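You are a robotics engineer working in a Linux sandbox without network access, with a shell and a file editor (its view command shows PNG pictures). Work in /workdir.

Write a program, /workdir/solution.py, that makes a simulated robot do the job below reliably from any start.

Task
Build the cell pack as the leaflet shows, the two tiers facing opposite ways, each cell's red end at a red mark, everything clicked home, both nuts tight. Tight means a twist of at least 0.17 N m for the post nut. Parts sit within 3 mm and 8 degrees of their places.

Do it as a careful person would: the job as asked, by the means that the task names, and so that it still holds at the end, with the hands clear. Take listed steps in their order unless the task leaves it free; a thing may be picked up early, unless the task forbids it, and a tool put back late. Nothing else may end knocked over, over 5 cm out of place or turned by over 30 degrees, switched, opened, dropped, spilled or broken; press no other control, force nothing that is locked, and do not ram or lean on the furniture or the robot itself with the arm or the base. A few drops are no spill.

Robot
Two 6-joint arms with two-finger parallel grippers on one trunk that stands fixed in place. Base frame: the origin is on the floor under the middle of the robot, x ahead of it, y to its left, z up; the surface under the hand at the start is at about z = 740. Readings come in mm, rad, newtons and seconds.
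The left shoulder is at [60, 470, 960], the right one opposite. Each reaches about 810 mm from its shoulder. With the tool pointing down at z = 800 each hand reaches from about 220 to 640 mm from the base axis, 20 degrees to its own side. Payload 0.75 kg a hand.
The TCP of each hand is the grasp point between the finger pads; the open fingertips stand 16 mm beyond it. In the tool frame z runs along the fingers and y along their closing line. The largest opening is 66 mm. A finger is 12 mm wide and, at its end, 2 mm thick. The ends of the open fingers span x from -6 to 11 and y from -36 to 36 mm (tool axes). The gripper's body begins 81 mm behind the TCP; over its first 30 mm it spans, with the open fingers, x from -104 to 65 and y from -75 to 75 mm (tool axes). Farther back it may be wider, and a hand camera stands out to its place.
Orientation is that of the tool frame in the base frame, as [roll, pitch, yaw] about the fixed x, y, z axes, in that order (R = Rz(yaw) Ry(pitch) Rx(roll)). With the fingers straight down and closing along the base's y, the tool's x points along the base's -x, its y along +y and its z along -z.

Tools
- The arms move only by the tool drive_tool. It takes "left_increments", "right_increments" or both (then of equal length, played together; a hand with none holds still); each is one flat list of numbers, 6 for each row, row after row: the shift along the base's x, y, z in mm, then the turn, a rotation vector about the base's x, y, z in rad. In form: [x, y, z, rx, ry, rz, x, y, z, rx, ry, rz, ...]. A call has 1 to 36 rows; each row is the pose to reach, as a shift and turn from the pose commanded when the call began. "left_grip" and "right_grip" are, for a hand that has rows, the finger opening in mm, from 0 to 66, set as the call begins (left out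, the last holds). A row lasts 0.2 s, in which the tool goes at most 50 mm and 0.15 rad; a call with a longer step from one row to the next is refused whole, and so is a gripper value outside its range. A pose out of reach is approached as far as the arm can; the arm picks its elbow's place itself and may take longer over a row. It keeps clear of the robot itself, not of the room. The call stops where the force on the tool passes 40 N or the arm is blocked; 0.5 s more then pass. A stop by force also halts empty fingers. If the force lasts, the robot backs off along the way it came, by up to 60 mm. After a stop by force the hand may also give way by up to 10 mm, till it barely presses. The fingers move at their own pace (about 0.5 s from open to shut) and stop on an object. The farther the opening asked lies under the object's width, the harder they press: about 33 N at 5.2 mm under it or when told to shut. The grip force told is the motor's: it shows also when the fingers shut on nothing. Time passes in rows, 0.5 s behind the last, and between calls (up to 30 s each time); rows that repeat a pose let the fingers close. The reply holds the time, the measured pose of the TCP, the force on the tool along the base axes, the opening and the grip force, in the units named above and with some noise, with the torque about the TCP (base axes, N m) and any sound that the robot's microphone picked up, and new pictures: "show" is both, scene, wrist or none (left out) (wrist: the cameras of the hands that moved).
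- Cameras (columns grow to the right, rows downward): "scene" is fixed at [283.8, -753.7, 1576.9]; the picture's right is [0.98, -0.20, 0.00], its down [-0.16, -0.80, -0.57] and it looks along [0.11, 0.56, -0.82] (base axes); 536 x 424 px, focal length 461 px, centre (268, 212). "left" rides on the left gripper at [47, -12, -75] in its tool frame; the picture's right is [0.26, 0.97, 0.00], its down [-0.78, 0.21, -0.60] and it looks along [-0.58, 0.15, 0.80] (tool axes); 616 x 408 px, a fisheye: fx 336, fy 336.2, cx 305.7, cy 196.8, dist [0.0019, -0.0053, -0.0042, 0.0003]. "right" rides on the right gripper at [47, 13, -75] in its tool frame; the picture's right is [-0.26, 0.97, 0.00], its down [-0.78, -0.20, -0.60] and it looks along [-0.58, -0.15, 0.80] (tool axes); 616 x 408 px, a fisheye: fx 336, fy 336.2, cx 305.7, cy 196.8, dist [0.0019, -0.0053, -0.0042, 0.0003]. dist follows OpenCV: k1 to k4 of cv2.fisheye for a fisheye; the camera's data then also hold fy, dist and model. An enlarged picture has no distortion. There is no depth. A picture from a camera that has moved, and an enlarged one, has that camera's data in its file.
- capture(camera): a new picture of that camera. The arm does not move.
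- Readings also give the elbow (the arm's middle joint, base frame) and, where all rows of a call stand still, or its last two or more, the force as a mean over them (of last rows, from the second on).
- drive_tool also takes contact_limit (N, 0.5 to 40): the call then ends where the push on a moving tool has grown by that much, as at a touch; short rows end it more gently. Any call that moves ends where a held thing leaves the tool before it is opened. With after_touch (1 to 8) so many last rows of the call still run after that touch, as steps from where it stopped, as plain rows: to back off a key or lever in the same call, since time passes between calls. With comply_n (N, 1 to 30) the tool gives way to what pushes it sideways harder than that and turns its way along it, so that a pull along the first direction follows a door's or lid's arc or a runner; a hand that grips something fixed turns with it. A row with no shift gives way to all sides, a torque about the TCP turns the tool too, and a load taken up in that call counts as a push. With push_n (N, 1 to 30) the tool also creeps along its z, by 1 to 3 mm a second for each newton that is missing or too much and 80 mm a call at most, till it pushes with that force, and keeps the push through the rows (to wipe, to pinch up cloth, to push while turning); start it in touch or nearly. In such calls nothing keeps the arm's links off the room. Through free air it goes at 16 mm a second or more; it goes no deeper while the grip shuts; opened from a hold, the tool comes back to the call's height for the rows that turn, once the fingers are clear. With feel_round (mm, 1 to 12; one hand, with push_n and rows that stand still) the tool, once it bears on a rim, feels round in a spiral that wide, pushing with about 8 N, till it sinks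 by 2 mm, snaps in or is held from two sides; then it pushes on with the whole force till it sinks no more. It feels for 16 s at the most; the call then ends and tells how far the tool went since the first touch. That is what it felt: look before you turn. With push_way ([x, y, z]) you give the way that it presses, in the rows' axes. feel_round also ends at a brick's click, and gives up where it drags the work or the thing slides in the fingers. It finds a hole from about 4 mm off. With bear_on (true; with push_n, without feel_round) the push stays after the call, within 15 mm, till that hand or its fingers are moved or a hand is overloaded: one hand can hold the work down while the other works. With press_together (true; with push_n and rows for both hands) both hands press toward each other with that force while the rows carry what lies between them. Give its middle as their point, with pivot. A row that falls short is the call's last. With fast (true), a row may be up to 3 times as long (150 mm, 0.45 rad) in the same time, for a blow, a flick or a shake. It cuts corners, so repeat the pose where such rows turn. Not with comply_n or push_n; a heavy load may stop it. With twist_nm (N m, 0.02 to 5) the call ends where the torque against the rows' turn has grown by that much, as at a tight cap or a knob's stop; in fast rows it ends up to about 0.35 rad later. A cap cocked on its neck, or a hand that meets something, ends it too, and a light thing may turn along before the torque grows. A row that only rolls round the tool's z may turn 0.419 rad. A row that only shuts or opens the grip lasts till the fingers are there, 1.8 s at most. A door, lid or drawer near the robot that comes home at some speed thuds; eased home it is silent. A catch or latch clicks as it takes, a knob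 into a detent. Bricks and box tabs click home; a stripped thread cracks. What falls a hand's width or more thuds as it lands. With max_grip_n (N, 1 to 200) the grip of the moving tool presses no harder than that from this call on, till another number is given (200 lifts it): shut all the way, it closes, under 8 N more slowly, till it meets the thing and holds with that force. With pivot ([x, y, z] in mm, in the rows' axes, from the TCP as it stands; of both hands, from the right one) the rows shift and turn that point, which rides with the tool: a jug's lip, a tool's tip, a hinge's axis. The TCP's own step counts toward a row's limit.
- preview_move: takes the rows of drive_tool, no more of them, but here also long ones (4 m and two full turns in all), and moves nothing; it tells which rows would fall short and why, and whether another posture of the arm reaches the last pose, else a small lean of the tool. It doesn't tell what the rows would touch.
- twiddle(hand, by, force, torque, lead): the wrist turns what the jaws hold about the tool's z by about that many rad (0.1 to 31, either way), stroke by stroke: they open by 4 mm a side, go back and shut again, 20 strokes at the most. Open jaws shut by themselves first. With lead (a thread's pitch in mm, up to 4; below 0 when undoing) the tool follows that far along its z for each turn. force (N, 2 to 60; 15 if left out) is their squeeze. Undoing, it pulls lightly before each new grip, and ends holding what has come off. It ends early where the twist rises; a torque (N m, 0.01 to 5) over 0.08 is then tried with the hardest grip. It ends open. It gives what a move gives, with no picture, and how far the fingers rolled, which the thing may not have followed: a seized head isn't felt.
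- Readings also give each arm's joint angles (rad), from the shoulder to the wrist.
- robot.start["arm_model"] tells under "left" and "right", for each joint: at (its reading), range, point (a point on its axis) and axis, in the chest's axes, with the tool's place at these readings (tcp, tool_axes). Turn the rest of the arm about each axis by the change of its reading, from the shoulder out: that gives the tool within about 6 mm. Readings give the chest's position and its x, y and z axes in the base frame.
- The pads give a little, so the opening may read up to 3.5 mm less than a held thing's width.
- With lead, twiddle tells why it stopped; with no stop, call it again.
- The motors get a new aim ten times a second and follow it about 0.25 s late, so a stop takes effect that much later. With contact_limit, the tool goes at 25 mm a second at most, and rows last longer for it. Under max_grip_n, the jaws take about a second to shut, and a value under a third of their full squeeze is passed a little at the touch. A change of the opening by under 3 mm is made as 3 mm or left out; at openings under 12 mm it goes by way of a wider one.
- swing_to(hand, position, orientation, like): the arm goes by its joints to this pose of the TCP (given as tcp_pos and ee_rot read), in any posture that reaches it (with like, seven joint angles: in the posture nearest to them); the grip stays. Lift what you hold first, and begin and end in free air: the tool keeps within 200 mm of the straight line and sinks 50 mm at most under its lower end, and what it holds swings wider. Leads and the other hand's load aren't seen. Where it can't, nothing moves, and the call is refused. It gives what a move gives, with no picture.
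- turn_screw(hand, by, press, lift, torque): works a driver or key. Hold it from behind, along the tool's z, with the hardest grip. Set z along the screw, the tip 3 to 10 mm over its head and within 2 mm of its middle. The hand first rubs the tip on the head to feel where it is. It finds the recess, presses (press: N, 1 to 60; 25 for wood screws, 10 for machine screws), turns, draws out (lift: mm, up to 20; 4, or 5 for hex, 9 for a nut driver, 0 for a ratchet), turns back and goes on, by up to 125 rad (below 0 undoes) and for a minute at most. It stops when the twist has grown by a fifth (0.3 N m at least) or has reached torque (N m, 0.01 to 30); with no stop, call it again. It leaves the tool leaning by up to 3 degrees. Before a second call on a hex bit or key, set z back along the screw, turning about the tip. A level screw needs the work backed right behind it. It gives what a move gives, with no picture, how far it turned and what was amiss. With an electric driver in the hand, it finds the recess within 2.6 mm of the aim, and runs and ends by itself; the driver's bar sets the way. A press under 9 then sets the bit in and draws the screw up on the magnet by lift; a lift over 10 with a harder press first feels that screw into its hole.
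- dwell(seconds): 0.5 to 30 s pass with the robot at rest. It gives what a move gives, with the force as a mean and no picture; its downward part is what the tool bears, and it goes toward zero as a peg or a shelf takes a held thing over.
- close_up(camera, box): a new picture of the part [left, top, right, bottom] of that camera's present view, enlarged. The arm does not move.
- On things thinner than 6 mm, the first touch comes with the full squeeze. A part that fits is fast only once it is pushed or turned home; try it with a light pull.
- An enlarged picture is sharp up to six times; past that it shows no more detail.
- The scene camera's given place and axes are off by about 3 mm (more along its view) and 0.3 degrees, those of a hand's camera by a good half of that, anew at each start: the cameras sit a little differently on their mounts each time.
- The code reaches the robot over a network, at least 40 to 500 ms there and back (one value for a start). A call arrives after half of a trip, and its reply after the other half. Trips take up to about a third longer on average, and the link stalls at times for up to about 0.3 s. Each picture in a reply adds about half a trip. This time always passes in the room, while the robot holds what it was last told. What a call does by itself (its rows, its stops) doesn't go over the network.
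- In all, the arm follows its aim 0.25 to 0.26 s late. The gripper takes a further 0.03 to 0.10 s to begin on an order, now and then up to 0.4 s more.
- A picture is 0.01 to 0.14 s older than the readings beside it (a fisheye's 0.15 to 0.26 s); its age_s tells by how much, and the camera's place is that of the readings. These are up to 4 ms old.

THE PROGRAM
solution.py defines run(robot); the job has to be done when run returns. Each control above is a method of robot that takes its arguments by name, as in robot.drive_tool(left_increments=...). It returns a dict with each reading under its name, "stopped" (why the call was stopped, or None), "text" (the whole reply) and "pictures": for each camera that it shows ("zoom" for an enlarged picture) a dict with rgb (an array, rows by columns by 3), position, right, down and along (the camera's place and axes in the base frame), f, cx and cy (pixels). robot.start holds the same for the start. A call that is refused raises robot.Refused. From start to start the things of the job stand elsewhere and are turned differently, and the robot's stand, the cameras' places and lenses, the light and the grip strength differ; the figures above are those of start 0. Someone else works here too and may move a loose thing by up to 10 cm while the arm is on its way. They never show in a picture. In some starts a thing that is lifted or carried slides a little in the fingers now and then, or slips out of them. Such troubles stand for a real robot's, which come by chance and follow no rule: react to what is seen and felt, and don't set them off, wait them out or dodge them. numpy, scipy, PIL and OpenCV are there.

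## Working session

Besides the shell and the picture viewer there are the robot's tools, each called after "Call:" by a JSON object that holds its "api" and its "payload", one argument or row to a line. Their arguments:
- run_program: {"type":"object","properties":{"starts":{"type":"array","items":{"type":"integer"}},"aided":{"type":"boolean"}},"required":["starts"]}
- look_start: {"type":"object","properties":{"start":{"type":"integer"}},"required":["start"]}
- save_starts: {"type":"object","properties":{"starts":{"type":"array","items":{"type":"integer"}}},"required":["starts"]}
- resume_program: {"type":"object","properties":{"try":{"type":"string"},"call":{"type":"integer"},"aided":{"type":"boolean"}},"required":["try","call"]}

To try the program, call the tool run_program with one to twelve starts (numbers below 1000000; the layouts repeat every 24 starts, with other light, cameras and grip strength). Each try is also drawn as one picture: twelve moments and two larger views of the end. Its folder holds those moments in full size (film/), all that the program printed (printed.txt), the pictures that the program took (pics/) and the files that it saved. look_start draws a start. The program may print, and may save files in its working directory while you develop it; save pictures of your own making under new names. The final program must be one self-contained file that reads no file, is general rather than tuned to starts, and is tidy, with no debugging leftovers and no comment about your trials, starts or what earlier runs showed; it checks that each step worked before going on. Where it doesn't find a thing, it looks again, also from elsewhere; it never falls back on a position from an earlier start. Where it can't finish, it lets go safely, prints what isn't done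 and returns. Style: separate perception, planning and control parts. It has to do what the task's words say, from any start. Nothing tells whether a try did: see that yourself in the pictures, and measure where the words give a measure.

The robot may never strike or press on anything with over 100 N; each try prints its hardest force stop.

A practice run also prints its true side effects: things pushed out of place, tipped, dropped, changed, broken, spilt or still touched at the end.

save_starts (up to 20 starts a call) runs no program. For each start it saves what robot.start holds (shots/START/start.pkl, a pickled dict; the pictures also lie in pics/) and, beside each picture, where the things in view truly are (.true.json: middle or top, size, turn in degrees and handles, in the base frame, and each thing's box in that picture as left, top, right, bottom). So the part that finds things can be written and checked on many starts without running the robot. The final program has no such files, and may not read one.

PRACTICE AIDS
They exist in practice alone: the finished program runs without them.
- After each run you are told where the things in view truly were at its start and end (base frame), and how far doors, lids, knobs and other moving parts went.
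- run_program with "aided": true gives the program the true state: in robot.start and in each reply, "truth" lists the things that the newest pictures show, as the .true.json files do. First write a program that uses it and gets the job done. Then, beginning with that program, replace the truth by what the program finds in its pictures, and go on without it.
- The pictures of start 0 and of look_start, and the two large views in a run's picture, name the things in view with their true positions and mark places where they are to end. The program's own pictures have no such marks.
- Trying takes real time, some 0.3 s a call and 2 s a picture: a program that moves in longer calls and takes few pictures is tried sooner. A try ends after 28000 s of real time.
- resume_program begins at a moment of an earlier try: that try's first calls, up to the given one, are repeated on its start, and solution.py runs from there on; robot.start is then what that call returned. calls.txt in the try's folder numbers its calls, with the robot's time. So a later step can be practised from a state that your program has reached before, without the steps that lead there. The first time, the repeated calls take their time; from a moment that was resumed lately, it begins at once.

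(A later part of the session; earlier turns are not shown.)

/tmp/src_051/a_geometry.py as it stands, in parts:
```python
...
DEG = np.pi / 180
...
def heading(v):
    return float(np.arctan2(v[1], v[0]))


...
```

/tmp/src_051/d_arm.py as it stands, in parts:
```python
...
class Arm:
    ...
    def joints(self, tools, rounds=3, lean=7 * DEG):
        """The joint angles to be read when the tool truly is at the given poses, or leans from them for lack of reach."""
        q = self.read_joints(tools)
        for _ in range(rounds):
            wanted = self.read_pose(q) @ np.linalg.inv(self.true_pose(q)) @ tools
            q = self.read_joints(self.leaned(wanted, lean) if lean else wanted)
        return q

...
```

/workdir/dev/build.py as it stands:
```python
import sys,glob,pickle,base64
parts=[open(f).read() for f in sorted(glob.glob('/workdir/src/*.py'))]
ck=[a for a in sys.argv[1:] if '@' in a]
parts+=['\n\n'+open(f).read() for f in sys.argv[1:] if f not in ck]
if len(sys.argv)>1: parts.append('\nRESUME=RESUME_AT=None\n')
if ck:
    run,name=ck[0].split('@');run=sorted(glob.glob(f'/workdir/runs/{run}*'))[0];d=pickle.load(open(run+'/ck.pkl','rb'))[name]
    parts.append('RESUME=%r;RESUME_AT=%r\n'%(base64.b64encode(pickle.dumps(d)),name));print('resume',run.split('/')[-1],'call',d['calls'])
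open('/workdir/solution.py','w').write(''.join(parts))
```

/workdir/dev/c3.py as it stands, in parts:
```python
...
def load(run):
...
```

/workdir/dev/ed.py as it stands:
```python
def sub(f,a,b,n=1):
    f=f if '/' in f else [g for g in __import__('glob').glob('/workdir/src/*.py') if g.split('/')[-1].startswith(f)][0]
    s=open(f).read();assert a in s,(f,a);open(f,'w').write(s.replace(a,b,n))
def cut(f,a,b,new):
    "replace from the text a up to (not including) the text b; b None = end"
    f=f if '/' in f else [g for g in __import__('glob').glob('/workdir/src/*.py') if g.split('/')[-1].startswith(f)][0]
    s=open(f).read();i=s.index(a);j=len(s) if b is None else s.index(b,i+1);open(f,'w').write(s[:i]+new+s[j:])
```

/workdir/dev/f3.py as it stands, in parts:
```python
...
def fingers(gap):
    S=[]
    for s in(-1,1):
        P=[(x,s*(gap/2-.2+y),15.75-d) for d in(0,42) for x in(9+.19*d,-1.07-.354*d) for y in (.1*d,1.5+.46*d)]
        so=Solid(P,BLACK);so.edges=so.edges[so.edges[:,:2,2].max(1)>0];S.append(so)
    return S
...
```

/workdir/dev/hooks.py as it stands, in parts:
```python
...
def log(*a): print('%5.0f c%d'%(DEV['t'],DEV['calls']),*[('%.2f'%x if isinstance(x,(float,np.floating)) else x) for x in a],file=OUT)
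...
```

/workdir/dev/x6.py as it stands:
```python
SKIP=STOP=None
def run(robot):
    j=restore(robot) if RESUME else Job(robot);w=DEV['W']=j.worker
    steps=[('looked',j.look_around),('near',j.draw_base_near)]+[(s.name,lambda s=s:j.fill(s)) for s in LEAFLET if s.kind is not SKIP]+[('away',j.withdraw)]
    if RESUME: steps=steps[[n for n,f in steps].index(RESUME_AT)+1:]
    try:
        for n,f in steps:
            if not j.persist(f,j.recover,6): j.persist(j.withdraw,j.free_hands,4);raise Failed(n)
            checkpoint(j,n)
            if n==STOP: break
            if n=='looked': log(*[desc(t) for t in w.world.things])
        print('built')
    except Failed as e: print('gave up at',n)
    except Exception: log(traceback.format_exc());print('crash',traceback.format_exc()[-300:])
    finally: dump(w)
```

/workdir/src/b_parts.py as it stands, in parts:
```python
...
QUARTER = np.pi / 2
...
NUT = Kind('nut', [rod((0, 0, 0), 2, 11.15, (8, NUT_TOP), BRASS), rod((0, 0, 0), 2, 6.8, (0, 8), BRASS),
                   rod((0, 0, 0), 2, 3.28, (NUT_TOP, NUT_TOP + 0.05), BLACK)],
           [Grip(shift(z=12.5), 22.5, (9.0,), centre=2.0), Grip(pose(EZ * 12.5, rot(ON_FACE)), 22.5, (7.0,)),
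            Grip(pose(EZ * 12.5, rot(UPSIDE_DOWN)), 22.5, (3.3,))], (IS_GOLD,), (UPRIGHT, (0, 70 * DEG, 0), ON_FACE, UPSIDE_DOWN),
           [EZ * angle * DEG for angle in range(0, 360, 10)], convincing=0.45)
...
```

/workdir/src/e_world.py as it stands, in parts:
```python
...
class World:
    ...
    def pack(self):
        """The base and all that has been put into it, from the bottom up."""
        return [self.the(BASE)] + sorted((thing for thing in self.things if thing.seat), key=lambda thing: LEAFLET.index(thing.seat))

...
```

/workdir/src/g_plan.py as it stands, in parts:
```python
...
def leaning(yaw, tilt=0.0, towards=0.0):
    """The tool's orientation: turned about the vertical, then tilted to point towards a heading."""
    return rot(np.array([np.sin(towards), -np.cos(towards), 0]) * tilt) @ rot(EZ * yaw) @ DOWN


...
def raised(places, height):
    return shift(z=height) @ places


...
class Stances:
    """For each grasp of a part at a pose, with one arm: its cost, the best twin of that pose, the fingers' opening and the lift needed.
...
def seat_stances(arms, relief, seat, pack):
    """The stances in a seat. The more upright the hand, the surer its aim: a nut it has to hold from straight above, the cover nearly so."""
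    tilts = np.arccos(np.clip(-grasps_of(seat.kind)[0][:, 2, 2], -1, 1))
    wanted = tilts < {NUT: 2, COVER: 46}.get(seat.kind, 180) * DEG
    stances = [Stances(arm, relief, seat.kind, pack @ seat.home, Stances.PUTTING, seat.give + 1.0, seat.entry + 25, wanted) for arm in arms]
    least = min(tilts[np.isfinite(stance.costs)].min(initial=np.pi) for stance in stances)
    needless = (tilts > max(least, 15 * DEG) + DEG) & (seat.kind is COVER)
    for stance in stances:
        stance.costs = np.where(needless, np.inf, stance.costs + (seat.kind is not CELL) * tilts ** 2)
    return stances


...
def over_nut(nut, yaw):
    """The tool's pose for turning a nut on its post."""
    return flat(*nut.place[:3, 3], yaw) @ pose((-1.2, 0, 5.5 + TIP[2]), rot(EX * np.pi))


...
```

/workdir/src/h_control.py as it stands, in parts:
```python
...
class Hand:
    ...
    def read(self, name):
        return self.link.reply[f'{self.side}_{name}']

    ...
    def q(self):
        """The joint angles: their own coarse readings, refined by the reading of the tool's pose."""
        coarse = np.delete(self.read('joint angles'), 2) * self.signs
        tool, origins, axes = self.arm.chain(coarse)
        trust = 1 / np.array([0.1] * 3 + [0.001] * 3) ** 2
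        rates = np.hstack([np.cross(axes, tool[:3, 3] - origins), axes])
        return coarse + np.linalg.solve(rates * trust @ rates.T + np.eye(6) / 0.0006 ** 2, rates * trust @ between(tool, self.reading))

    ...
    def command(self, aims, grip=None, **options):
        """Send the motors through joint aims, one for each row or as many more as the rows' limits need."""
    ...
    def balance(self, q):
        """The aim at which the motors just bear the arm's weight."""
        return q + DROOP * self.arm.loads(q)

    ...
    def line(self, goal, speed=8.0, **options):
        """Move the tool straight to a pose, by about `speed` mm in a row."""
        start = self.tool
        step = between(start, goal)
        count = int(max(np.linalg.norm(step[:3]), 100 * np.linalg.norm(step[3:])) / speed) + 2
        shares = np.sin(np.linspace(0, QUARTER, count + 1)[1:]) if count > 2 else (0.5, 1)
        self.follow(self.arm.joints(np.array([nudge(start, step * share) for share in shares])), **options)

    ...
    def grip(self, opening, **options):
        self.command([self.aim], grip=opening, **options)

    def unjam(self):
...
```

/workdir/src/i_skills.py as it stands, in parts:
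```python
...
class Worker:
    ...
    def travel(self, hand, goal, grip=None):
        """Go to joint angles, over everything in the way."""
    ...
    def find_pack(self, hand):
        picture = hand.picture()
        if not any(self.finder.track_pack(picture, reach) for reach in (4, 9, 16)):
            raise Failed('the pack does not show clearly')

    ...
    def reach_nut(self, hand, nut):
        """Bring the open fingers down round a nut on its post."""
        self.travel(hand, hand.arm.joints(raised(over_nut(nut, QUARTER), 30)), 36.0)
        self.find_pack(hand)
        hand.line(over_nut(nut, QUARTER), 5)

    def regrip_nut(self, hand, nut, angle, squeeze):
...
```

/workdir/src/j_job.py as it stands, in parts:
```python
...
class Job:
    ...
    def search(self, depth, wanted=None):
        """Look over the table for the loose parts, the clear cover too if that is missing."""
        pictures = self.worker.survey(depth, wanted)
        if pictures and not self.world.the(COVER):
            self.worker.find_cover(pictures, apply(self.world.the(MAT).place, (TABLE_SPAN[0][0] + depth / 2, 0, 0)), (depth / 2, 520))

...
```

View /workdir/v/a.png

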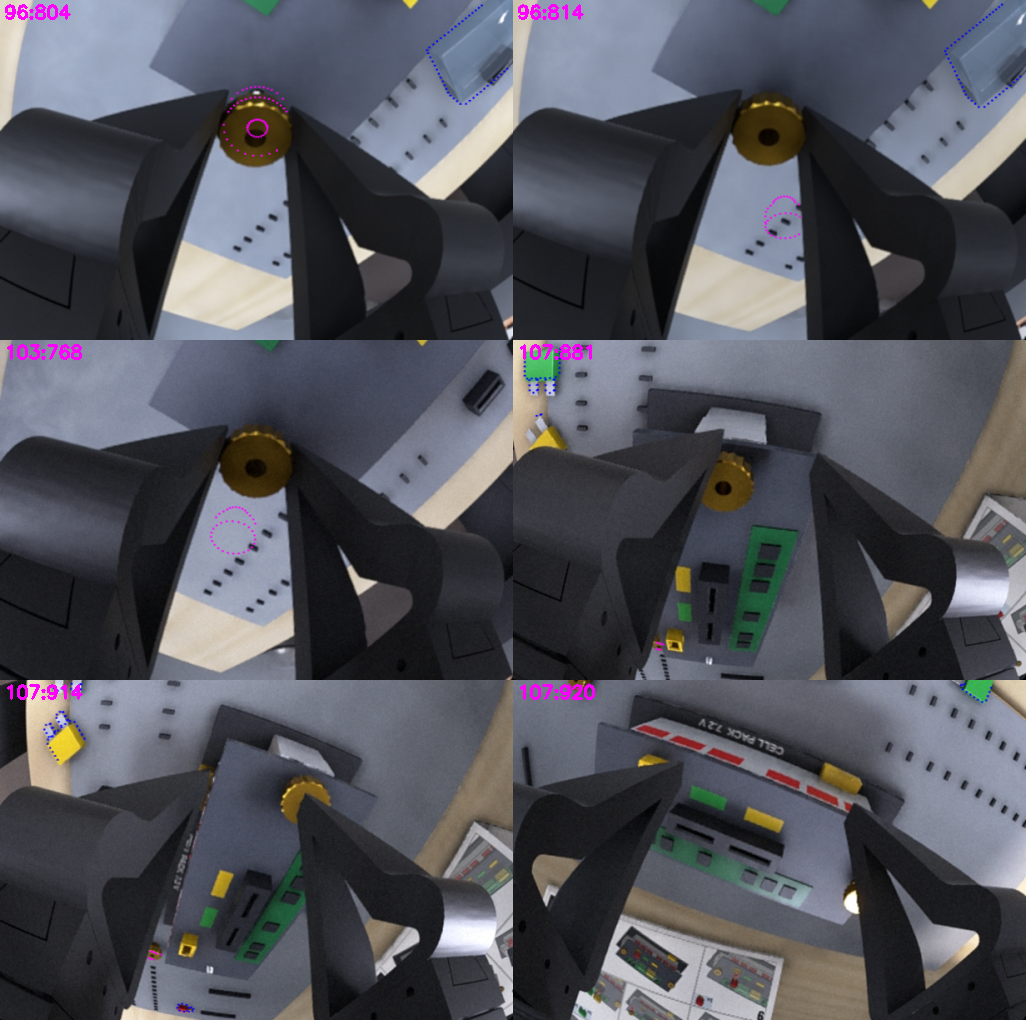

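```bash
cd /workdir; awk '/checkpoint fuse deck/,/checkpoint left nut/' runs/051_start107/log.txt | cut -c1-200 | tail -n 42; sed -n 884,890p runs/051_start107/calls.txt | cut -c1-200; grep -h "twist" runs/05[01]*/log.txt | awk '{print $4,$6}' | paste -sd'|'
```

```text
 1403 c799   align 0.59 -> 0.52 in 5, above 12.5
 1406 c800   sink 19.47 [ -2.25   2.28 -14.59] F [0.0, -1.0, 9.6]
 1406 c802   held 0.79 168 [ 0.23 -0.09  0.04  0.5   1.5   0.1 ]
 1408 c803   pack True [ 0.12 -0.18  0.    0.03 -0.05 -0.04] [511.56   2.39 750.31]
 1408 c803   enter left nut [0. 0.] [5.09] aside 0.1 
 1411 c805   let go nut 22.00
 1412 c806   released nut(511 101 826 y-45 e25) in pack [ -0.07  98.84  62.75  -1.05   0.4  -45.33] gap 33.80
 1417 c810   pack True [ 0.29 -0.55 -0.   -0.21  0.07 -0.04] [511.85   1.85 750.31]
 1417 c811   seated nut 0.69 171 [ 0.06  0.22  5.26 -0.34  0.08 -0.02]
 1434 c820   pack True [ 0.19  0.06  0.1  -0.04  0.04  0.01] [512.04   1.9  750.42]
 1434 c821   seated nut 0.74 179 [ 0.03  0.19  4.48 -0.27  0.07  0.01]
 1456 c833   pack True [ 0.08 -0.05  0.04  0.01 -0.   -0.01] [512.12   1.86 750.46]
 1456 c834   seated nut 0.72 176 [-0.    0.21  3.46 -0.32 -0.05 -0.01]
 1476 c846   pack True [-0.11  0.08  0.03  0.46  0.19  0.09] [512.01   1.94 750.49]
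 1476 c847   seated nut 0.70 172 [ 0.08  0.35  1.43 -1.17 -0.03 -0.01]
 1501 c857   pack True [-0.12  0.12 -0.01 -0.2  -0.1   0.01] [511.88   2.06 750.48]
 1501 c858   seated nut 0.70 172 [ 0.06  0.35  1.14 -0.74  0.07  0.  ]
 1522 c868   pack True [-0.15  0.24  0.15 -0.21 -0.13  0.06] [511.74   2.31 750.63]
 1522 c869   seated nut 0.73 176 [ 0.04  0.22  0.69 -0.36  0.15  0.02]
 1542 c877 STOPPED drive_tool stopped in row 31 (left hand): the torque grew by the amount asked; the commanded pose is now the measured one
 1544 c878 STOPPED drive_tool stopped in row 1 (left hand): the held thing left the tool; the commanded pose is now the measured one
 1548 c881   pack True [-1.25  0.23 -0.01 -0.24 -0.02  0.65] [510.48   2.54 750.61]
 1548 c882   seated nut 0.70 118 [ 0.16  0.14  0.43 -0.41  0.31  0.  ]
 1553 c885 STOPPED drive_tool stopped in row 1 (left hand): the force on the tool passed its limit at 40 N (the readings are from after the 
 1585 c914   pack False [0. 0. 0. 0. 0. 0.] [510.48   2.54 750.61]
 1585 c914   pack False [0. 0. 0. 0. 0. 0.] [510.48   2.54 750.61]
 1585 c914   pack False [0. 0. 0. 0. 0. 0.] [510.48   2.54 750.61]
 1585 c914 FAILED the pack does not show clearly
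 1596 c920   pack False [0. 0. 0. 0. 0. 0.] [510.48   2.54 750.61]
 1596 c920   pack False [0. 0. 0. 0. 0. 0.] [510.48   2.54 750.61]
 1596 c920   pack False [0. 0. 0. 0. 0. 0.] [510.48   2.54 750.61]
 1596 c920 !! relocate base(510 3 759 y1 e0)
 1603 c924   unsteady 2
 1612 c927   pack True [ 0.4  -0.19 -0.67  0.15  0.52  0.13] [526.97  -5.5  750.48]
 1619 c932   pack True [ 0.15  0.02 -0.32 -0.06 -0.07  0.06] [527.13  -5.48 750.16]
 1619 c933   seated nut 0.79 174 [-0.01  0.17  0.24 -0.19 -0.02 -0.01]
 1631 c941 STOPPED drive_tool stopped in row 3 (left hand): the torque grew by the amount asked; the commanded pose is now the measured one
 1637 c946   unsteady 2
 1637 c946   pack True [-0.21  1.16  0.57  0.53 -0.21  0.25] [526.92  -4.32 750.73]
 1637 c947   seated nut 0.85 164 [ 0.09 -0.01 -0.28  0.18  0.16 -0.  ]
 1653 c963   twist 0.30 idle 0.06
 1656 c966 == checkpoint left nut
884 1552.1 s drive_tool
885 1553.3 s drive_tool
886 1554.3 s drive_tool
887 1555.3 s drive_tool
888 1556.4 s drive_tool
889 1557.5 s drive_tool
890 1558.5 s drive_tool
0.29 0.04|0.26 0.04|0.29 0.06|0.29 0.05|0.27 0.04|0.31 0.04|0.30 0.04|0.27 0.05|0.27 0.06|0.29 0.05|0.28 0.04|0.28 0.05|0.26 0.07|0.28 0.04|0.29 0.04|0.31 0.05|0.26 0.04|0.31 0.05|0.27 0.04|0.32 0.04|0.32 0.04|0.28 0.04|0.29 0.04|0.27 0.05|0.28 0.05|0.33 0.04|0.33 0.04|0.27 0.08|0.30 0.06|0.32 0.07|0.28 0.04|0.27 0.04|0.27 0.04|0.27 0.07|0.30 0.06|0.27 0.08|0.29 0.07|0.33 0.06|0.26 0.04|0.32 0.05|0.29 0.05|0.27 0.05|0.26 0.04|0.27 0.04|0.28 0.04|0.32 0.04
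```

```bash
cd /workdir; cat > /tmp/e4.py <<'E'
exec(open('/workdir/dev/ed.py').read())
sub('h',"""        self.command([self.aim], grip=opening, **options)
""","""        \"\"\"Move the fingers. A stop halts them too, so after one the arm is eased and they are told again.\"\"\"
        self.command([self.aim], grip=opening, **options)
        if self.link.reply['stopped']:
            self.command([self.balance(self.q)], grip=opening, **options)
""")
sub('i',"""        self.travel(hand, hand.arm.joints(raised(over_nut(nut, QUARTER), 30)), 36.0)
        self.find_pack(hand)
        hand.line(over_nut(nut, QUARTER), 5)
""","""        self.travel(hand, hand.arm.joints(raised(over_nut(nut, hand.arm.sign * QUARTER), 30)), 36.0)
        self.find_pack(hand)
        hand.line(over_nut(nut, hand.arm.sign * QUARTER), 5)
""")
sub('g','''    """The stances in a seat. The more upright the hand, the surer its aim: a nut it has to hold from straight above, the cover nearly so."""
''','''    """The stances in a seat. The more upright the hand, the surer its aim: a nut it has to hold from straight above, the cover nearly so.

    With a nut its camera should not look away from the pack.
    """
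''')
sub('g',"""    stances = [Stances(arm, relief, seat.kind, pack @ seat.home, Stances.PUTTING, seat.give + 1.0, seat.entry + 25, wanted) for arm in arms]
""","""    blind = [leaning(np.sign(seat.home[1, 3]) * yaw * DEG) for yaw in range(30, 151, 20) if seat.kind is NUT]
    stances = [Stances(arm, relief, seat.kind, pack @ seat.home, Stances.PUTTING, seat.give + 1.0, seat.entry + 25, wanted, blind)
               for arm in arms]
""")
E
python3 /tmp/e4.py; python3 dev/build.py dev/hooks.py dev/x6.py; cat > /tmp/t1.py <<'E'
exec(open('/workdir/dev/lib.py').read())
print(leaning(90*DEG)[:,0])
import re
for run in sorted(glob.glob('/workdir/runs/051*')):
    L=open(run+'/log.txt').read().split('\n');D=pickle.load(open(run+'/dev.pkl','rb'));out=[]
    for l in L:
        m=re.search(r'enter (left|right) nut',l)
        if m:
            c=int(l.split()[1][1:]);p=[q for q in D['pics'] if q['number']<=c][-1];out.append('%s %.0f q5 %.1f'%(m[1][0],heading(p['tool'][:,0])/DEG,p['q'][5]))
    print(run[-8:],out)
E
python3 /tmp/t1.py
```

```text
[-0. -1.  0.]
start100 ['l -72 q5 -2.8', 'r -142 q5 0.1']
start102 []
start103 ['l -10 q5 2.6', 'r 20 q5 -2.8']
start107 ['l -60 q5 -2.8', 'r 55 q5 2.8']
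start109 ['l -21 q5 2.7', 'r 59 q5 2.8']
start111 ['l 161 q5 -0.4', 'r -127 q5 -0.2']
start116 ['l -148 q5 -1.2', 'r -118 q5 -0.3']
start117 ['l 142 q5 -0.1', 'r 22 q5 -2.8']
start118 ['l -21 q5 2.7', 'r 70 q5 2.6', 'r 70 q5 2.6']
start119 ['l -9 q5 2.6', 'r 71 q5 2.6']
_start96 ['l -19 q5 2.7', 'r 12 q5 -2.7']
_start99 ['l 140 q5 -0.0', 'r -90 q5 -0.9']
```

```bash
cd /workdir; sed -i 's/for yaw in range(30, 151, 20) if seat.kind is NUT/for yaw in range(-10, 191, 20) if seat.kind is NUT/' src/g_plan.py; python3 dev/build.py dev/hooks.py dev/x6.py; python3 -c "import ast;ast.parse(open('solution.py').read())"; rm -rf /tmp/src_058; cp -r src /tmp/src_058
```

```text
(no output)
```

Call:
{"api": "run_program", "payload": {
  "starts": [120,121,122,123,124,125,126,127,128,129,130,131]
}}

```text
start 120: the program ran to its end; ended at 2353 s after 1220 calls; force stops 0; side effects: none; picture: runs/058_start120/film.png
truly, at the start (base frame, mm): pack base middle [520.0, -122.0, 782.0], turned -91.0 degrees; upper cell holder middle [527.0, 148.0, 761.0], turned 89.0 degrees; fuse deck middle [519.0, -392.0, 767.0], turned -91.0 degrees; lithium cell middle [333.0, 23.0, 759.0], turned 10.0 degrees; lithium cell middle [442.0, 91.0, 759.0], turned 15.0 degrees; lithium cell middle [377.0, 131.0, 759.0], turned 89.0 degrees; lithium cell middle [266.0, 127.0, 749.0], turned 0.0 degrees; lithium cell middle [334.0, 272.0, 759.0], turned 149.0 degrees; lithium cell middle [427.0, 278.0, 759.0], turned -144.0 degrees; lithium cell middle [308.0, -295.0, 759.0], turned -87.0 degrees; lithium cell middle [370.0, -332.0, 759.0], turned -91.0 degrees; lithium cell middle [255.0, -393.0, 749.0], turned 32.0 degrees; lithium cell middle [369.0, -408.0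, 759.0], turned -91.0 degrees; lithium cell middle [441.0, -463.0, 759.0], turned 166.0 degrees; lithium cell middle [291.0, -506.0, 749.0], turned 177.0 degrees; post nut middle [401.0, -210.0, 758.0], turned 174.0 degrees
truly, at the end (base frame, mm): pack base middle [482.0, -1.0, 782.0], turned -91.0 degrees; upper cell holder middle [484.0, -1.0, 791.0], turned 89.0 degrees; fuse deck middle [484.0, -2.0, 812.0], turned -91.0 degrees; lithium cell middle [485.0, 73.0, 792.0], turned -91.0 degrees; lithium cell middle [486.0, 72.0, 769.0], turned -92.0 degrees; post nut middle [487.0, 98.0, 816.0], turned 158.0 degrees; post nut middle [483.0, -100.0, 816.0], turned -40.0 degrees; green blade fuse middle [484.0, -21.0, 827.0], turned 89.0 degrees; fuse hood middle [484.0, -2.0, 828.0], turned -91.0 degrees; arming link middle [455.0, -57.0, 825.0], turned 89.0 degrees; purple t-shirt middle [604.0, -691.0, 786.0], its own corners (two of the hem, then the upper outer ends) [[702.0, -734.0, 742.0], [670.0, -715.0, 741.0], [700.0, -652.0, 771.0], [700.0, -665.0, 744.0]], the middle of its top edge [545.0, -670.0, 819.0], 12% lying open
built

start 121: the program ran to its end; ended at 2115 s after 1334 calls; force stops 0; side effects: none; picture: runs/058_start121/film.png
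truly, at the start (base frame, mm): pack base middle [527.0, 53.0, 782.0], turned -89.0 degrees; upper cell holder middle [525.0, 323.0, 761.0], turned 91.0 degrees; fuse deck middle [534.0, -217.0, 767.0], turned -89.0 degrees; lithium cell middle [347.0, 184.0, 759.0], turned -116.0 degrees; lithium cell middle [287.0, 288.0, 749.0], turned 152.0 degrees; lithium cell middle [445.0, 235.0, 759.0], turned 7.0 degrees; lithium cell middle [443.0, 354.0, 759.0], turned -7.0 degrees; lithium cell middle [374.0, 377.0, 759.0], turned 91.0 degrees; lithium cell middle [373.0, 415.0, 759.0], turned 91.0 degrees; lithium cell middle [383.0, -125.0, 759.0], turned 91.0 degrees; lithium cell middle [274.0, -161.0, 749.0], turned -44.0 degrees; lithium cell middle [384.0, -201.0, 759.0], turned -89.0 degrees; lithium cell middle [307.0, -259.0, 755.0], turned 86.0 degrees; lithium cell middle [455.0, -225.0, 759.0], turned -13.0 degrees; lithium cell middle [380.0, -437.0, 749.0], turned -120.0 degrees; post nut middle [306.0, 33.0, 751.0], turned 90.0 degrees
truly, at the end (base frame, mm): pack base middle [456.0, 26.0, 782.0], turned -91.0 degrees; upper cell holder middle [458.0, 25.0, 791.0], turned 89.0 degrees; fuse deck middle [458.0, 25.0, 812.0], turned -91.0 degrees; post nut middle [461.0, 125.0, 816.0], turned 66.0 degrees; post nut middle [457.0, -73.0, 816.0], turned 5.0 degrees; yellow blade fuse middle [458.0, 44.0, 827.0], turned 88.0 degrees; green blade fuse middle [457.0, 6.0, 827.0], turned 89.0 degrees; fuse hood middle [458.0, 25.0, 828.0], turned -91.0 degrees; arming link middle [429.0, -31.0, 825.0], turned 89.0 degrees; purple t-shirt middle [604.0, -541.0, 786.0], its own corners (two of the hem, then the upper outer ends) [[702.0, -584.0, 742.0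], [670.0, -565.0, 741.0], [700.0, -502.0, 771.0], [700.0, -515.0, 744.0]], the middle of its top edge [545.0, -520.0, 819.0], 12% lying open
built

start 122: the program ran to its end; ended at 2412 s after 1270 calls; force stops 0; side effects: none; picture: runs/058_start122/film.png
truly, at the start (base frame, mm): pack base middle [526.0, -103.0, 782.0], turned -89.0 degrees; upper cell holder middle [523.0, 167.0, 761.0], turned 91.0 degrees; fuse deck middle [534.0, -373.0, 767.0], turned -89.0 degrees; lithium cell middle [425.0, 45.0, 759.0], turned -16.0 degrees; lithium cell middle [281.0, 53.0, 749.0], turned -7.0 degrees; lithium cell middle [256.0, 145.0, 749.0], turned 170.0 degrees; lithium cell middle [373.0, 184.0, 759.0], turned -89.0 degrees; lithium cell middle [372.0, 222.0, 759.0], turned 91.0 degrees; lithium cell middle [328.0, 279.0, 759.0], turned 144.0 degrees; lithium cell middle [382.0, -280.0, 759.0], turned 91.0 degrees; lithium cell middle [269.0, -315.0, 749.0], turned -165.0 degrees; lithium cell middle [389.0, -318.0, 759.0], turned -89.0 degrees; lithium cell middle [291.0, -352.0, 749.0], turned -55.0 degrees; lithium cell middle [385.0, -432.0, 759.0], turned 91.0 degrees; lithium cell middle [363.0, -500.0, 759.0], turned -77.0 degrees; post nut middle [420.0, -180.0, 758.0], turned -148.0 degrees
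truly, at the end (base frame, mm): pack base middle [468.0, 3.0, 782.0], turned -91.0 degrees; upper cell holder middle [470.0, 4.0, 791.0], turned 89.0 degrees; fuse deck middle [470.0, 2.0, 812.0], turned -91.0 degrees; post nut middle [473.0, 102.0, 816.0], turned -25.0 degrees; post nut middle [469.0, -96.0, 816.0], turned -9.0 degrees; yellow blade fuse middle [470.0, 21.0, 827.0], turned 89.0 degrees; green blade fuse middle [470.0, -17.0, 827.0], turned 89.0 degrees; fuse hood middle [470.0, 2.0, 828.0], turned 89.0 degrees; arming link middle [441.0, -53.0, 825.0], turned 89.0 degrees; purple t-shirt middle [604.0, -691.0, 786.0], its own corners (two of the hem, then the upper outer ends) [[702.0, -734.0, 742.0], [670.0, -715.0, 741.0], [700.0, -652.0, 771.0], [700.0, -665.0, 744.0]], the middle of its top edge [545.0, -670.0, 819.0], 12% lying open
built

start 123: the program ran to its end; ended at 2282 s after 1361 calls; force stops 1, the hardest at 52 N; side effects: none; picture: runs/058_start123/film.png
truly, at the start (base frame, mm): pack base middle [524.0, 44.0, 782.0], turned -90.0 degrees; upper cell holder middle [525.0, 314.0, 761.0], turned 90.0 degrees; fuse deck middle [529.0, -226.0, 767.0], turned -90.0 degrees; lithium cell middle [376.0, 218.0, 759.0], turned -90.0 degrees; lithium cell middle [303.0, 294.0, 749.0], turned -2.0 degrees; lithium cell middle [371.0, 271.0, 759.0], turned 177.0 degrees; lithium cell middle [375.0, 332.0, 759.0], turned -90.0 degrees; lithium cell middle [320.0, 408.0, 759.0], turned 4.0 degrees; lithium cell middle [375.0, 408.0, 759.0], turned 90.0 degrees; lithium cell middle [364.0, -83.0, 759.0], turned -31.0 degrees; lithium cell middle [444.0, -189.0, 759.0], turned -6.0 degrees; lithium cell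 middle [304.0, -185.0, 749.0], turned -8.0 degrees; lithium cell middle [380.0, -246.0, 759.0], turned -90.0 degrees; lithium cell middle [380.0, -284.0, 759.0], turned 90.0 degrees; lithium cell middle [372.0, -349.0, 759.0], turned 71.0 degrees; post nut middle [281.0, 43.0, 748.0], turned -90.0 degrees
truly, at the end (base frame, mm): pack base middle [450.0, -7.0, 782.0], turned -93.0 degrees; upper cell holder middle [452.0, -8.0, 791.0], turned 87.0 degrees; fuse deck middle [452.0, -8.0, 812.0], turned -93.0 degrees; post nut middle [459.0, 92.0, 816.0], turned 176.0 degrees; post nut middle [447.0, -106.0, 816.0], turned -49.0 degrees; yellow blade fuse middle [453.0, 11.0, 827.0], turned 86.0 degrees; green blade fuse middle [451.0, -26.0, 827.0], turned 87.0 degrees; fuse hood middle [452.0, -8.0, 828.0], turned 87.0 degrees; arming link middle [421.0, -62.0, 825.0], turned 87.0 degrees; purple t-shirt middle [604.0, -541.0, 786.0], its own corners (two of the hem, then the upper outer ends) [[702.0, -584.0, 742.0], [670.0, -565.0, 741.0], [700.0, -502.0, 771.0], [700.0, -515.0, 744.0]], the middle of its top edge [545.0, -520.0, 819.0], 12% lying open
Trouble: the fuse deck slipped out of the fingers.
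Trouble: the plug does not go into its place.
Trouble: the plug slipped out of the fingers.
built

start 124: the program ran to its end; ended at 2291 s after 1210 calls; force stops 0; side effects: none; picture: runs/058_start124/film.png
truly, at the start (base frame, mm): pack base middle [527.0, -54.0, 782.0], turned -91.0 degrees; upper cell holder middle [534.0, 216.0, 761.0], turned 89.0 degrees; fuse deck middle [526.0, -324.0, 767.0], turned -91.0 degrees; lithium cell middle [279.0, 171.0, 749.0], turned -160.0 degrees; lithium cell middle [304.0, 97.0, 755.0], turned -84.0 degrees; lithium cell middle [384.0, 199.0, 759.0], turned 89.0 degrees; lithium cell middle [384.0, 237.0, 759.0], turned -91.0 degrees; lithium cell middle [304.0, 312.0, 755.0], turned 87.0 degrees; lithium cell middle [393.0, 347.0, 759.0], turned -168.0 degrees; lithium cell middle [377.0, -227.0, 759.0], turned 89.0 degrees; lithium cell middle [376.0, -265.0, 759.0], turned -91.0 degrees; lithium cell middle [376.0, -303.0, 759.0], turned -91.0 degrees; lithium cell middle [282.0, -310.0, 749.0], turned 162.0 degrees; lithium cell middle [375.0, -379.0, 759.0], turned 89.0 degrees; lithium cell middle [308.0, -443.0, 758.0], turned -86.0 degrees; post nut middle [337.0, -116.0, 758.0], turned 18.0 degrees
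truly, at the end (base frame, mm): pack base middle [426.0, -38.0, 782.0], turned -90.0 degrees; upper cell holder middle [428.0, -39.0, 791.0], turned 90.0 degrees; fuse deck middle [428.0, -39.0, 812.0], turned -90.0 degrees; lithium cell middle [428.0, 35.0, 792.0], turned -90.0 degrees; lithium cell middle [429.0, 35.0, 769.0], turned -90.0 degrees; post nut middle [430.0, 61.0, 816.0], turned -66.0 degrees; post nut middle [428.0, -137.0, 816.0], turned -51.0 degrees; yellow blade fuse middle [428.0, -19.0, 827.0], turned 89.0 degrees; green blade fuse middle [428.0, -58.0, 827.0], turned 90.0 degrees; fuse hood middle [428.0, -39.0, 828.0], turned 90.0 degrees; arming link middle [400.0, -94.0, 825.0], turned 90.0 degrees; purple t-shirt middle [604.0, -641.0, 786.0], its own corners (two of the hem, then the upper outer ends) [[702.0, -684.0, 742.0], [670.0, -665.0, 741.0], [700.0, -602.0, 771.0], [700.0, -615.0, 744.0]], the middle of its top edge [545.0, -620.0, 819.0], 12% lying open
built

start 125: the program ran to its end; ended at 2461 s after 1421 calls; force stops 0; side effects: none; picture: runs/058_start125/film.png
truly, at the start (base frame, mm): pack base middle [528.0, -57.0, 782.0], turned -89.0 degrees; upper cell holder middle [526.0, 213.0, 761.0], turned 91.0 degrees; fuse deck middle [536.0, -327.0, 767.0], turned -89.0 degrees; lithium cell middle [378.0, 115.0, 759.0], turned -89.0 degrees; lithium cell middle [452.0, 124.0, 759.0], turned 172.0 degrees; lithium cell middle [377.0, 191.0, 759.0], turned 91.0 degrees; lithium cell middle [376.0, 229.0, 759.0], turned -89.0 degrees; lithium cell middle [389.0, 398.0, 749.0], turned 90.0 degrees; lithium cell middle [375.0, 305.0, 759.0], turned 91.0 degrees; lithium cell middle [325.0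, -215.0, 759.0], turned -123.0 degrees; lithium cell middle [385.0, -273.0, 759.0], turned -89.0 degrees; lithium cell middle [309.0, -331.0, 755.0], turned -119.0 degrees; lithium cell middle [261.0, -362.0, 749.0], turned -35.0 degrees; lithium cell middle [387.0, -387.0, 759.0], turned 91.0 degrees; lithium cell middle [459.0, -416.0, 759.0], turned 157.0 degrees; post nut middle [352.0, -112.0, 758.0], turned -77.0 degrees
truly, at the end (base frame, mm): pack base middle [434.0, -34.0, 782.0], turned -89.0 degrees; upper cell holder middle [436.0, -33.0, 791.0], turned 91.0 degrees; fuse deck middle [436.0, -34.0, 812.0], turned -89.0 degrees; post nut middle [434.0, 66.0, 816.0], turned -115.0 degrees; post nut middle [439.0, -132.0, 816.0], turned 40.0 degrees; yellow blade fuse middle [435.0, -15.0, 827.0], turned 91.0 degrees; green blade fuse middle [436.0, -53.0, 827.0], turned 91.0 degrees; fuse hood middle [436.0, -34.0, 828.0], turned -88.0 degrees; arming link middle [409.0, -91.0, 825.0], turned 91.0 degrees; purple t-shirt middle [604.0, -641.0, 786.0], its own corners (two of the hem, then the upper outer ends) [[702.0, -684.0, 742.0], [670.0, -665.0, 741.0], [700.0, -602.0, 771.0], [700.0, -615.0, 744.0]], the middle of its top edge [545.0, -620.0, 819.0], 12% lying open
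Trouble: the pack does not show clearly.
built

start 126: the program ran to its end; ended at 2118 s after 1235 calls; force stops 0; side effects: none; picture: runs/058_start126/film.png
truly, at the start (base frame, mm): pack base middle [570.0, 54.0, 782.0], turned -91.0 degrees; upper cell holder middle [576.0, 324.0, 761.0], turned 89.0 degrees; fuse deck middle [571.0, -216.0, 767.0], turned -91.0 degrees; lithium cell middle [345.0, 181.0, 749.0], turned -15.0 degrees; lithium cell middle [426.0, 268.0, 759.0], turned -91.0 degrees; lithium cell middle [354.0, 299.0, 749.0], turned 0.0 degrees; lithium cell middle [427.0, 344.0, 759.0], turned -91.0 degrees; lithium cell middle [500.0, 375.0, 759.0], turned -171.0 degrees; lithium cell middle [381.0, 430.0, 759.0], turned 18.0 degrees; lithium cell middle [303.0, -45.0, 749.0], turned -42.0 degrees; lithium cell middle [421.0, -157.0, 759.0], turned -91.0 degrees; lithium cell middle [336.0, -168.0, 749.0], turned 172.0 degrees; lithium cell middle [338.0, -286.0, 749.0], turned -22.0 degrees; lithium cell middle [420.0, -271.0, 759.0], turned 89.0 degrees; lithium cell middle [420.0, -309.0, 759.0], turned -91.0 degrees; post nut middle [333.0, 30.0, 748.0], turned 104.0 degrees
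truly, at the end (base frame, mm): pack base middle [466.0, 8.0, 782.0], turned -90.0 degrees; upper cell holder middle [469.0, 8.0, 791.0], turned 89.0 degrees; fuse deck middle [468.0, 7.0, 812.0], turned -90.0 degrees; post nut middle [470.0, 107.0, 816.0], turned -105.0 degrees; post nut middle [468.0, -91.0, 816.0], turned -92.0 degrees; yellow blade fuse middle [468.0, 27.0, 827.0], turned 90.0 degrees; green blade fuse middle [468.0, -12.0, 827.0], turned 90.0 degrees; fuse hood middle [468.0, 7.0, 828.0], turned -90.0 degrees; arming link middle [440.0, -48.0, 825.0], turned 89.0 degrees; purple t-shirt middle [654.0, -541.0, 786.0], its own corners (two of the hem, then the upper outer ends) [[752.0, -583.0, 742.0], [720.0, -565.0, 741.0], [751.0, -501.0, 771.0], [750.0, -515.0, 744.0]], the middle of its top edge [595.0, -519.0, 819.0], 12% lying open
Trouble: the fingers did not get hold of the base.
built

start 127: the program ran to its end; ended at 766 s after 407 calls; force stops 1, the hardest at 40 N; side effects: none; picture: runs/058_start127/film.png
truly, at the start (base frame, mm): pack base middle [562.0, -100.0, 782.0], turned -90.0 degrees; upper cell holder middle [565.0, 170.0, 761.0], turned 90.0 degrees; fuse deck middle [565.0, -370.0, 767.0], turned -90.0 degrees; lithium cell middle [335.0, 58.0, 755.0], turned 102.0 degrees; lithium cell middle [433.0, 134.0, 760.0], turned 69.0 degrees; lithium cell middle [334.0, 143.0, 755.0], turned 95.0 degrees; lithium cell middle [415.0, 189.0, 759.0], turned -90.0 degrees; lithium cell middle [415.0, 227.0, 759.0], turned 90.0 degrees; lithium cell middle [452.0, 292.0, 759.0], turned -171.0 degrees; lithium cell middle [415.0, -275.0, 759.0], turned 90.0 degrees; lithium cell middle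 [415.0, -313.0, 759.0], turned -90.0 degrees; lithium cell middle [333.0, -309.0, 755.0], turned 74.0 degrees; lithium cell middle [330.0, -397.0, 749.0], turned 176.0 degrees; lithium cell middle [425.0, -435.0, 759.0], turned 173.0 degrees; lithium cell middle [405.0, -590.0, 749.0], turned -116.0 degrees; post nut middle [449.0, -120.0, 758.0], turned 130.0 degrees
truly, at the end (base frame, mm): pack base middle [495.0, 1.0, 782.0], turned -92.0 degrees; upper cell holder middle [584.0, 444.0, 751.0], turned 90.0 degrees; fuse deck middle [565.0, -370.0, 767.0], turned -90.0 degrees; lithium cell middle [334.0, 58.0, 755.0], turned 103.0 degrees; lithium cell middle [477.0, 194.0, 759.0], turned 0.0 degrees; lithium cell middle [333.0, 143.0, 755.0], turned 95.0 degrees; lithium cell middle [415.0, 190.0, 759.0], turned -90.0 degrees; lithium cell middle [415.0, 228.0, 759.0], turned 90.0 degrees; lithium cell middle [500.0, 75.0, 776.0], turned -91.0 degrees; lithium cell middle [415.0, -274.0, 759.0], turned 90.0 degrees; lithium cell middle [415.0, -312.0, 759.0], turned -90.0 degrees; lithium cell middle [333.0, -309.0, 755.0], turned 74.0 degrees; lithium cell middle [330.0, -397.0, 749.0], turned 176.0 degrees; lithium cell middle [425.0, -435.0, 759.0], turned 173.0 degrees; lithium cell middle [405.0, -590.0, 749.0], turned -116.0 degrees; post nut middle [333.0, -121.0, 748.0], turned 35.0 degrees
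Trouble: the cover slipped out of the fingers.
Trouble: the cell does not sit in its place.
Trouble: the fingertips cannot get at the cell.
Trouble: the fingertips cannot get at the cell.
Trouble: the fingertips cannot get at the cell.
Trouble: the fingertips cannot get at the cell.
Trouble: the fingertips cannot get at the cell.
gave up at lower cell 6

start 128: the program ran to its end; ended at 3765 s after 2078 calls; force stops 2, the hardest at 55 N; side effects: none; picture: runs/058_start128/film.png
truly, at the start (base frame, mm): pack base middle [531.0, -44.0, 782.0], turned -90.0 degrees; upper cell holder middle [535.0, 226.0, 761.0], turned 90.0 degrees; fuse deck middle [534.0, -314.0, 767.0], turned -90.0 degrees; lithium cell middle [384.0, 131.0, 759.0], turned -90.0 degrees; lithium cell middle [359.0, 169.0, 759.0], turned -93.0 degrees; lithium cell middle [385.0, 207.0, 759.0], turned 90.0 degrees; lithium cell middle [454.0, 287.0, 759.0], turned -3.0 degrees; lithium cell middle [385.0, 283.0, 759.0], turned 90.0 degrees; lithium cell middle [289.0, 337.0, 749.0], turned 135.0 degrees; lithium cell middle [384.0, -219.0, 759.0], turned 90.0 degrees; lithium cell middle [384.0, -257.0, 759.0], turned -90.0 degrees; lithium cell middle [296.0, -322.0, 754.0], turned 118.0 degrees; lithium cell middle [384.0, -333.0, 759.0], turned -90.0 degrees; lithium cell middle [460.0, -368.0, 759.0], turned -11.0 degrees; lithium cell middle [401.0, -437.0, 759.0], turned 40.0 degrees; post nut middle [400.0, -71.0, 758.0], turned 27.0 degrees
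truly, at the end (base frame, mm): pack base middle [483.0, 6.0, 782.0], turned -90.0 degrees; upper cell holder middle [485.0, 7.0, 791.0], turned 90.0 degrees; fuse deck middle [485.0, 5.0, 812.0], turned -90.0 degrees; lithium cell middle [485.0, -67.0, 769.0], turned -90.0 degrees; post nut middle [486.0, 105.0, 816.0], turned 0.0 degrees; post nut middle [485.0, -93.0, 816.0], turned -66.0 degrees; yellow blade fuse middle [485.0, 25.0, 827.0], turned 90.0 degrees; green blade fuse middle [485.0, -14.0, 827.0], turned 90.0 degrees; fuse hood middle [485.0, 9.0, 835.0], turned -90.0 degrees; arming link middle [397.0, 34.0, 755.0], turned -161.0 degrees; purple t-shirt middle [604.0, -641.0, 786.0], its own corners (two of the hem, then the upper outer ends) [[702.0, -684.0, 742.0], [670.0, -665.0, 741.0], [700.0, -602.0, 771.0], [700.0, -615.0, 744.0]], the middle of its top edge [545.0, -620.0, 819.0], 12% lying open
Trouble: the cover slipped out of the fingers.
Trouble: the fingers did not get hold of the cover.
Trouble: the cover does not sit in its place.
Trouble: the cover slipped out of the fingers.
Trouble: no cover is to be seen.
Trouble: no cover is to be seen.
gave up at cover

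start 129: the program ran to its end; ended at 2371 s after 1307 calls; force stops 0; side effects: none; picture: runs/058_start129/film.png
truly, at the start (base frame, mm): pack base middle [528.0, -42.0, 782.0], turned -89.0 degrees; upper cell holder middle [526.0, 228.0, 761.0], turned 91.0 degrees; fuse deck middle [535.0, -312.0, 767.0], turned -89.0 degrees; lithium cell middle [381.0, 95.0, 759.0], turned -132.0 degrees; lithium cell middle [377.0, 169.0, 759.0], turned -89.0 degrees; lithium cell middle [262.0, 222.0, 749.0], turned 132.0 degrees; lithium cell middle [316.0, 274.0, 759.0], turned -57.0 degrees; lithium cell middle [319.0, 414.0, 749.0], turned -89.0 degrees; lithium cell middle [408.0, 303.0, 759.0], turned 91.0 degrees; lithium cell middle [384.0, -219.0, 759.0], turned 91.0 degrees; lithium cell middle [384.0, -257.0, 759.0], turned -89.0 degrees; lithium cell middle [385.0, -295.0, 759.0], turned -89.0 degrees; lithium cell middle [385.0, -333.0, 759.0], turned -89.0 degrees; lithium cell middle [386.0, -371.0, 759.0], turned 91.0 degrees; lithium cell middle [448.0, -440.0, 759.0], turned 162.0 degrees; post nut middle [409.0, -63.0, 758.0], turned -30.0 degrees
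truly, at the end (base frame, mm): pack base middle [495.0, -1.0, 782.0], turned -89.0 degrees; upper cell holder middle [497.0, -2.0, 791.0], turned 91.0 degrees; fuse deck middle [497.0, -2.0, 812.0], turned -89.0 degrees; post nut middle [496.0, 98.0, 816.0], turned -150.0 degrees; post nut middle [499.0, -100.0, 816.0], turned 66.0 degrees; yellow blade fuse middle [497.0, 18.0, 827.0], turned 91.0 degrees; green blade fuse middle [498.0, -21.0, 827.0], turned 92.0 degrees; fuse hood middle [497.0, -2.0, 828.0], turned -89.0 degrees; arming link middle [470.0, -58.0, 825.0], turned 91.0 degrees; purple t-shirt middle [604.0, -641.0, 786.0], its own corners (two of the hem, then the upper outer ends) [[702.0, -684.0, 742.0], [670.0, -665.0, 741.0], [700.0, -602.0, 771.0], [700.0, -615.0, 744.0]], the middle of its top edge [545.0, -620.0, 819.0], 12% lying open
Trouble: the upper holder slipped out of the fingers.
Trouble: the cell slipped out of the fingers.
built

start 130: the program ran to its end; ended at 1897 s after 1171 calls; force stops 0; side effects: none; picture: runs/058_start130/film.png
truly, at the start (base frame, mm): pack base middle [562.0, 50.0, 782.0], turned -90.0 degrees; upper cell holder middle [565.0, 320.0, 761.0], turned 90.0 degrees; fuse deck middle [565.0, -220.0, 767.0], turned -90.0 degrees; lithium cell middle [367.0, 181.0, 759.0], turned 174.0 degrees; lithium cell middle [424.0, 232.0, 759.0], turned -8.0 degrees; lithium cell middle [332.0, 264.0, 749.0], turned 12.0 degrees; lithium cell middle [492.0, 306.0, 759.0], turned -7.0 degrees; lithium cell middle [415.0, 377.0, 759.0], turned 90.0 degrees; lithium cell middle [467.0, 506.0, 749.0], turned -95.0 degrees; lithium cell middle [415.0, -125.0, 759.0], turned 90.0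 degrees; lithium cell middle [318.0, -191.0, 749.0], turned 179.0 degrees; lithium cell middle [415.0, -201.0, 759.0], turned -90.0 degrees; lithium cell middle [415.0, -239.0, 759.0], turned -90.0 degrees; lithium cell middle [485.0, -355.0, 758.0], turned 173.0 degrees; lithium cell middle [415.0, -315.0, 759.0], turned -90.0 degrees; post nut middle [374.0, -16.0, 758.0], turned -21.0 degrees
truly, at the end (base frame, mm): pack base middle [461.0, 25.0, 782.0], turned -90.0 degrees; upper cell holder middle [463.0, 26.0, 791.0], turned 90.0 degrees; fuse deck middle [464.0, 26.0, 812.0], turned -90.0 degrees; post nut middle [463.0, 125.0, 816.0], turned -34.0 degrees; post nut middle [464.0, -73.0, 816.0], turned 158.0 degrees; yellow blade fuse middle [464.0, 45.0, 827.0], turned 89.0 degrees; green blade fuse middle [463.0, 7.0, 827.0], turned 90.0 degrees; fuse hood middle [464.0, 26.0, 828.0], turned -90.0 degrees; arming link middle [435.0, -30.0, 825.0], turned 89.0 degrees; purple t-shirt middle [654.0, -541.0, 786.0], its own corners (two of the hem, then the upper outer ends) [[752.0, -583.0, 742.0], [720.0, -565.0, 741.0], [751.0, -501.0, 771.0], [750.0, -515.0, 744.0]], the middle of its top edge [595.0, -519.0, 819.0], 12% lying open
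built

start 131: the program ran to its end; ended at 2034 s after 1262 calls; force stops 1, the hardest at 40 N; side effects: none; picture: runs/058_start131/film.png
truly, at the start (base frame, mm): pack base middle [565.0, -76.0, 782.0], turned -90.0 degrees; upper cell holder middle [569.0, 194.0, 761.0], turned 90.0 degrees; fuse deck middle [567.0, -346.0, 767.0], turned -90.0 degrees; lithium cell middle [452.0, 16.0, 759.0], turned -100.0 degrees; lithium cell middle [421.0, 103.0, 759.0], turned -179.0 degrees; lithium cell middle [468.0, 86.0, 759.0], turned -75.0 degrees; lithium cell middle [429.0, 187.0, 761.0], turned -61.0 degrees; lithium cell middle [420.0, 251.0, 759.0], turned 90.0 degrees; lithium cell middle [420.0, 289.0, 759.0], turned 90.0 degrees; lithium cell middle [418.0, -251.0, 759.0], turned 90.0 degrees; lithium cell middle [303.0, -360.0, 749.0], turned -137.0 degrees; lithium cell middle [417.0, -327.0, 759.0], turned -90.0 degrees; lithium cell middle [417.0, -365.0, 759.0], turned -90.0 degrees; lithium cell middle [417.0, -403.0, 759.0], turned 90.0 degrees; lithium cell middle [417.0, -441.0, 759.0], turned -90.0 degrees; post nut middle [338.0, -81.0, 748.0], turned -153.0 degrees
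truly, at the end (base frame, mm): pack base middle [500.0, 9.0, 782.0], turned -90.0 degrees; upper cell holder middle [502.0, 9.0, 791.0], turned 90.0 degrees; fuse deck middle [504.0, 8.0, 812.0], turned -90.0 degrees; post nut middle [503.0, 108.0, 816.0], turned -112.0 degrees; post nut middle [503.0, -90.0, 816.0], turned 80.0 degrees; yellow blade fuse middle [504.0, 27.0, 827.0], turned 89.0 degrees; green blade fuse middle [504.0, -10.0, 827.0], turned 90.0 degrees; fuse hood middle [504.0, 8.0, 828.0], turned -91.0 degrees; arming link middle [476.0, -47.0, 825.0], turned 90.0 degrees; purple t-shirt middle [654.0, -691.0, 786.0], its own corners (two of the hem, then the upper outer ends) [[752.0, -734.0, 742.0], [720.0, -715.0, 741.0], [750.0, -652.0, 771.0], [750.0, -665.0, 744.0]], the middle of its top edge [595.0, -670.0, 819.0], 12% lying open
Trouble: the cell does not sit in its place.
built
```

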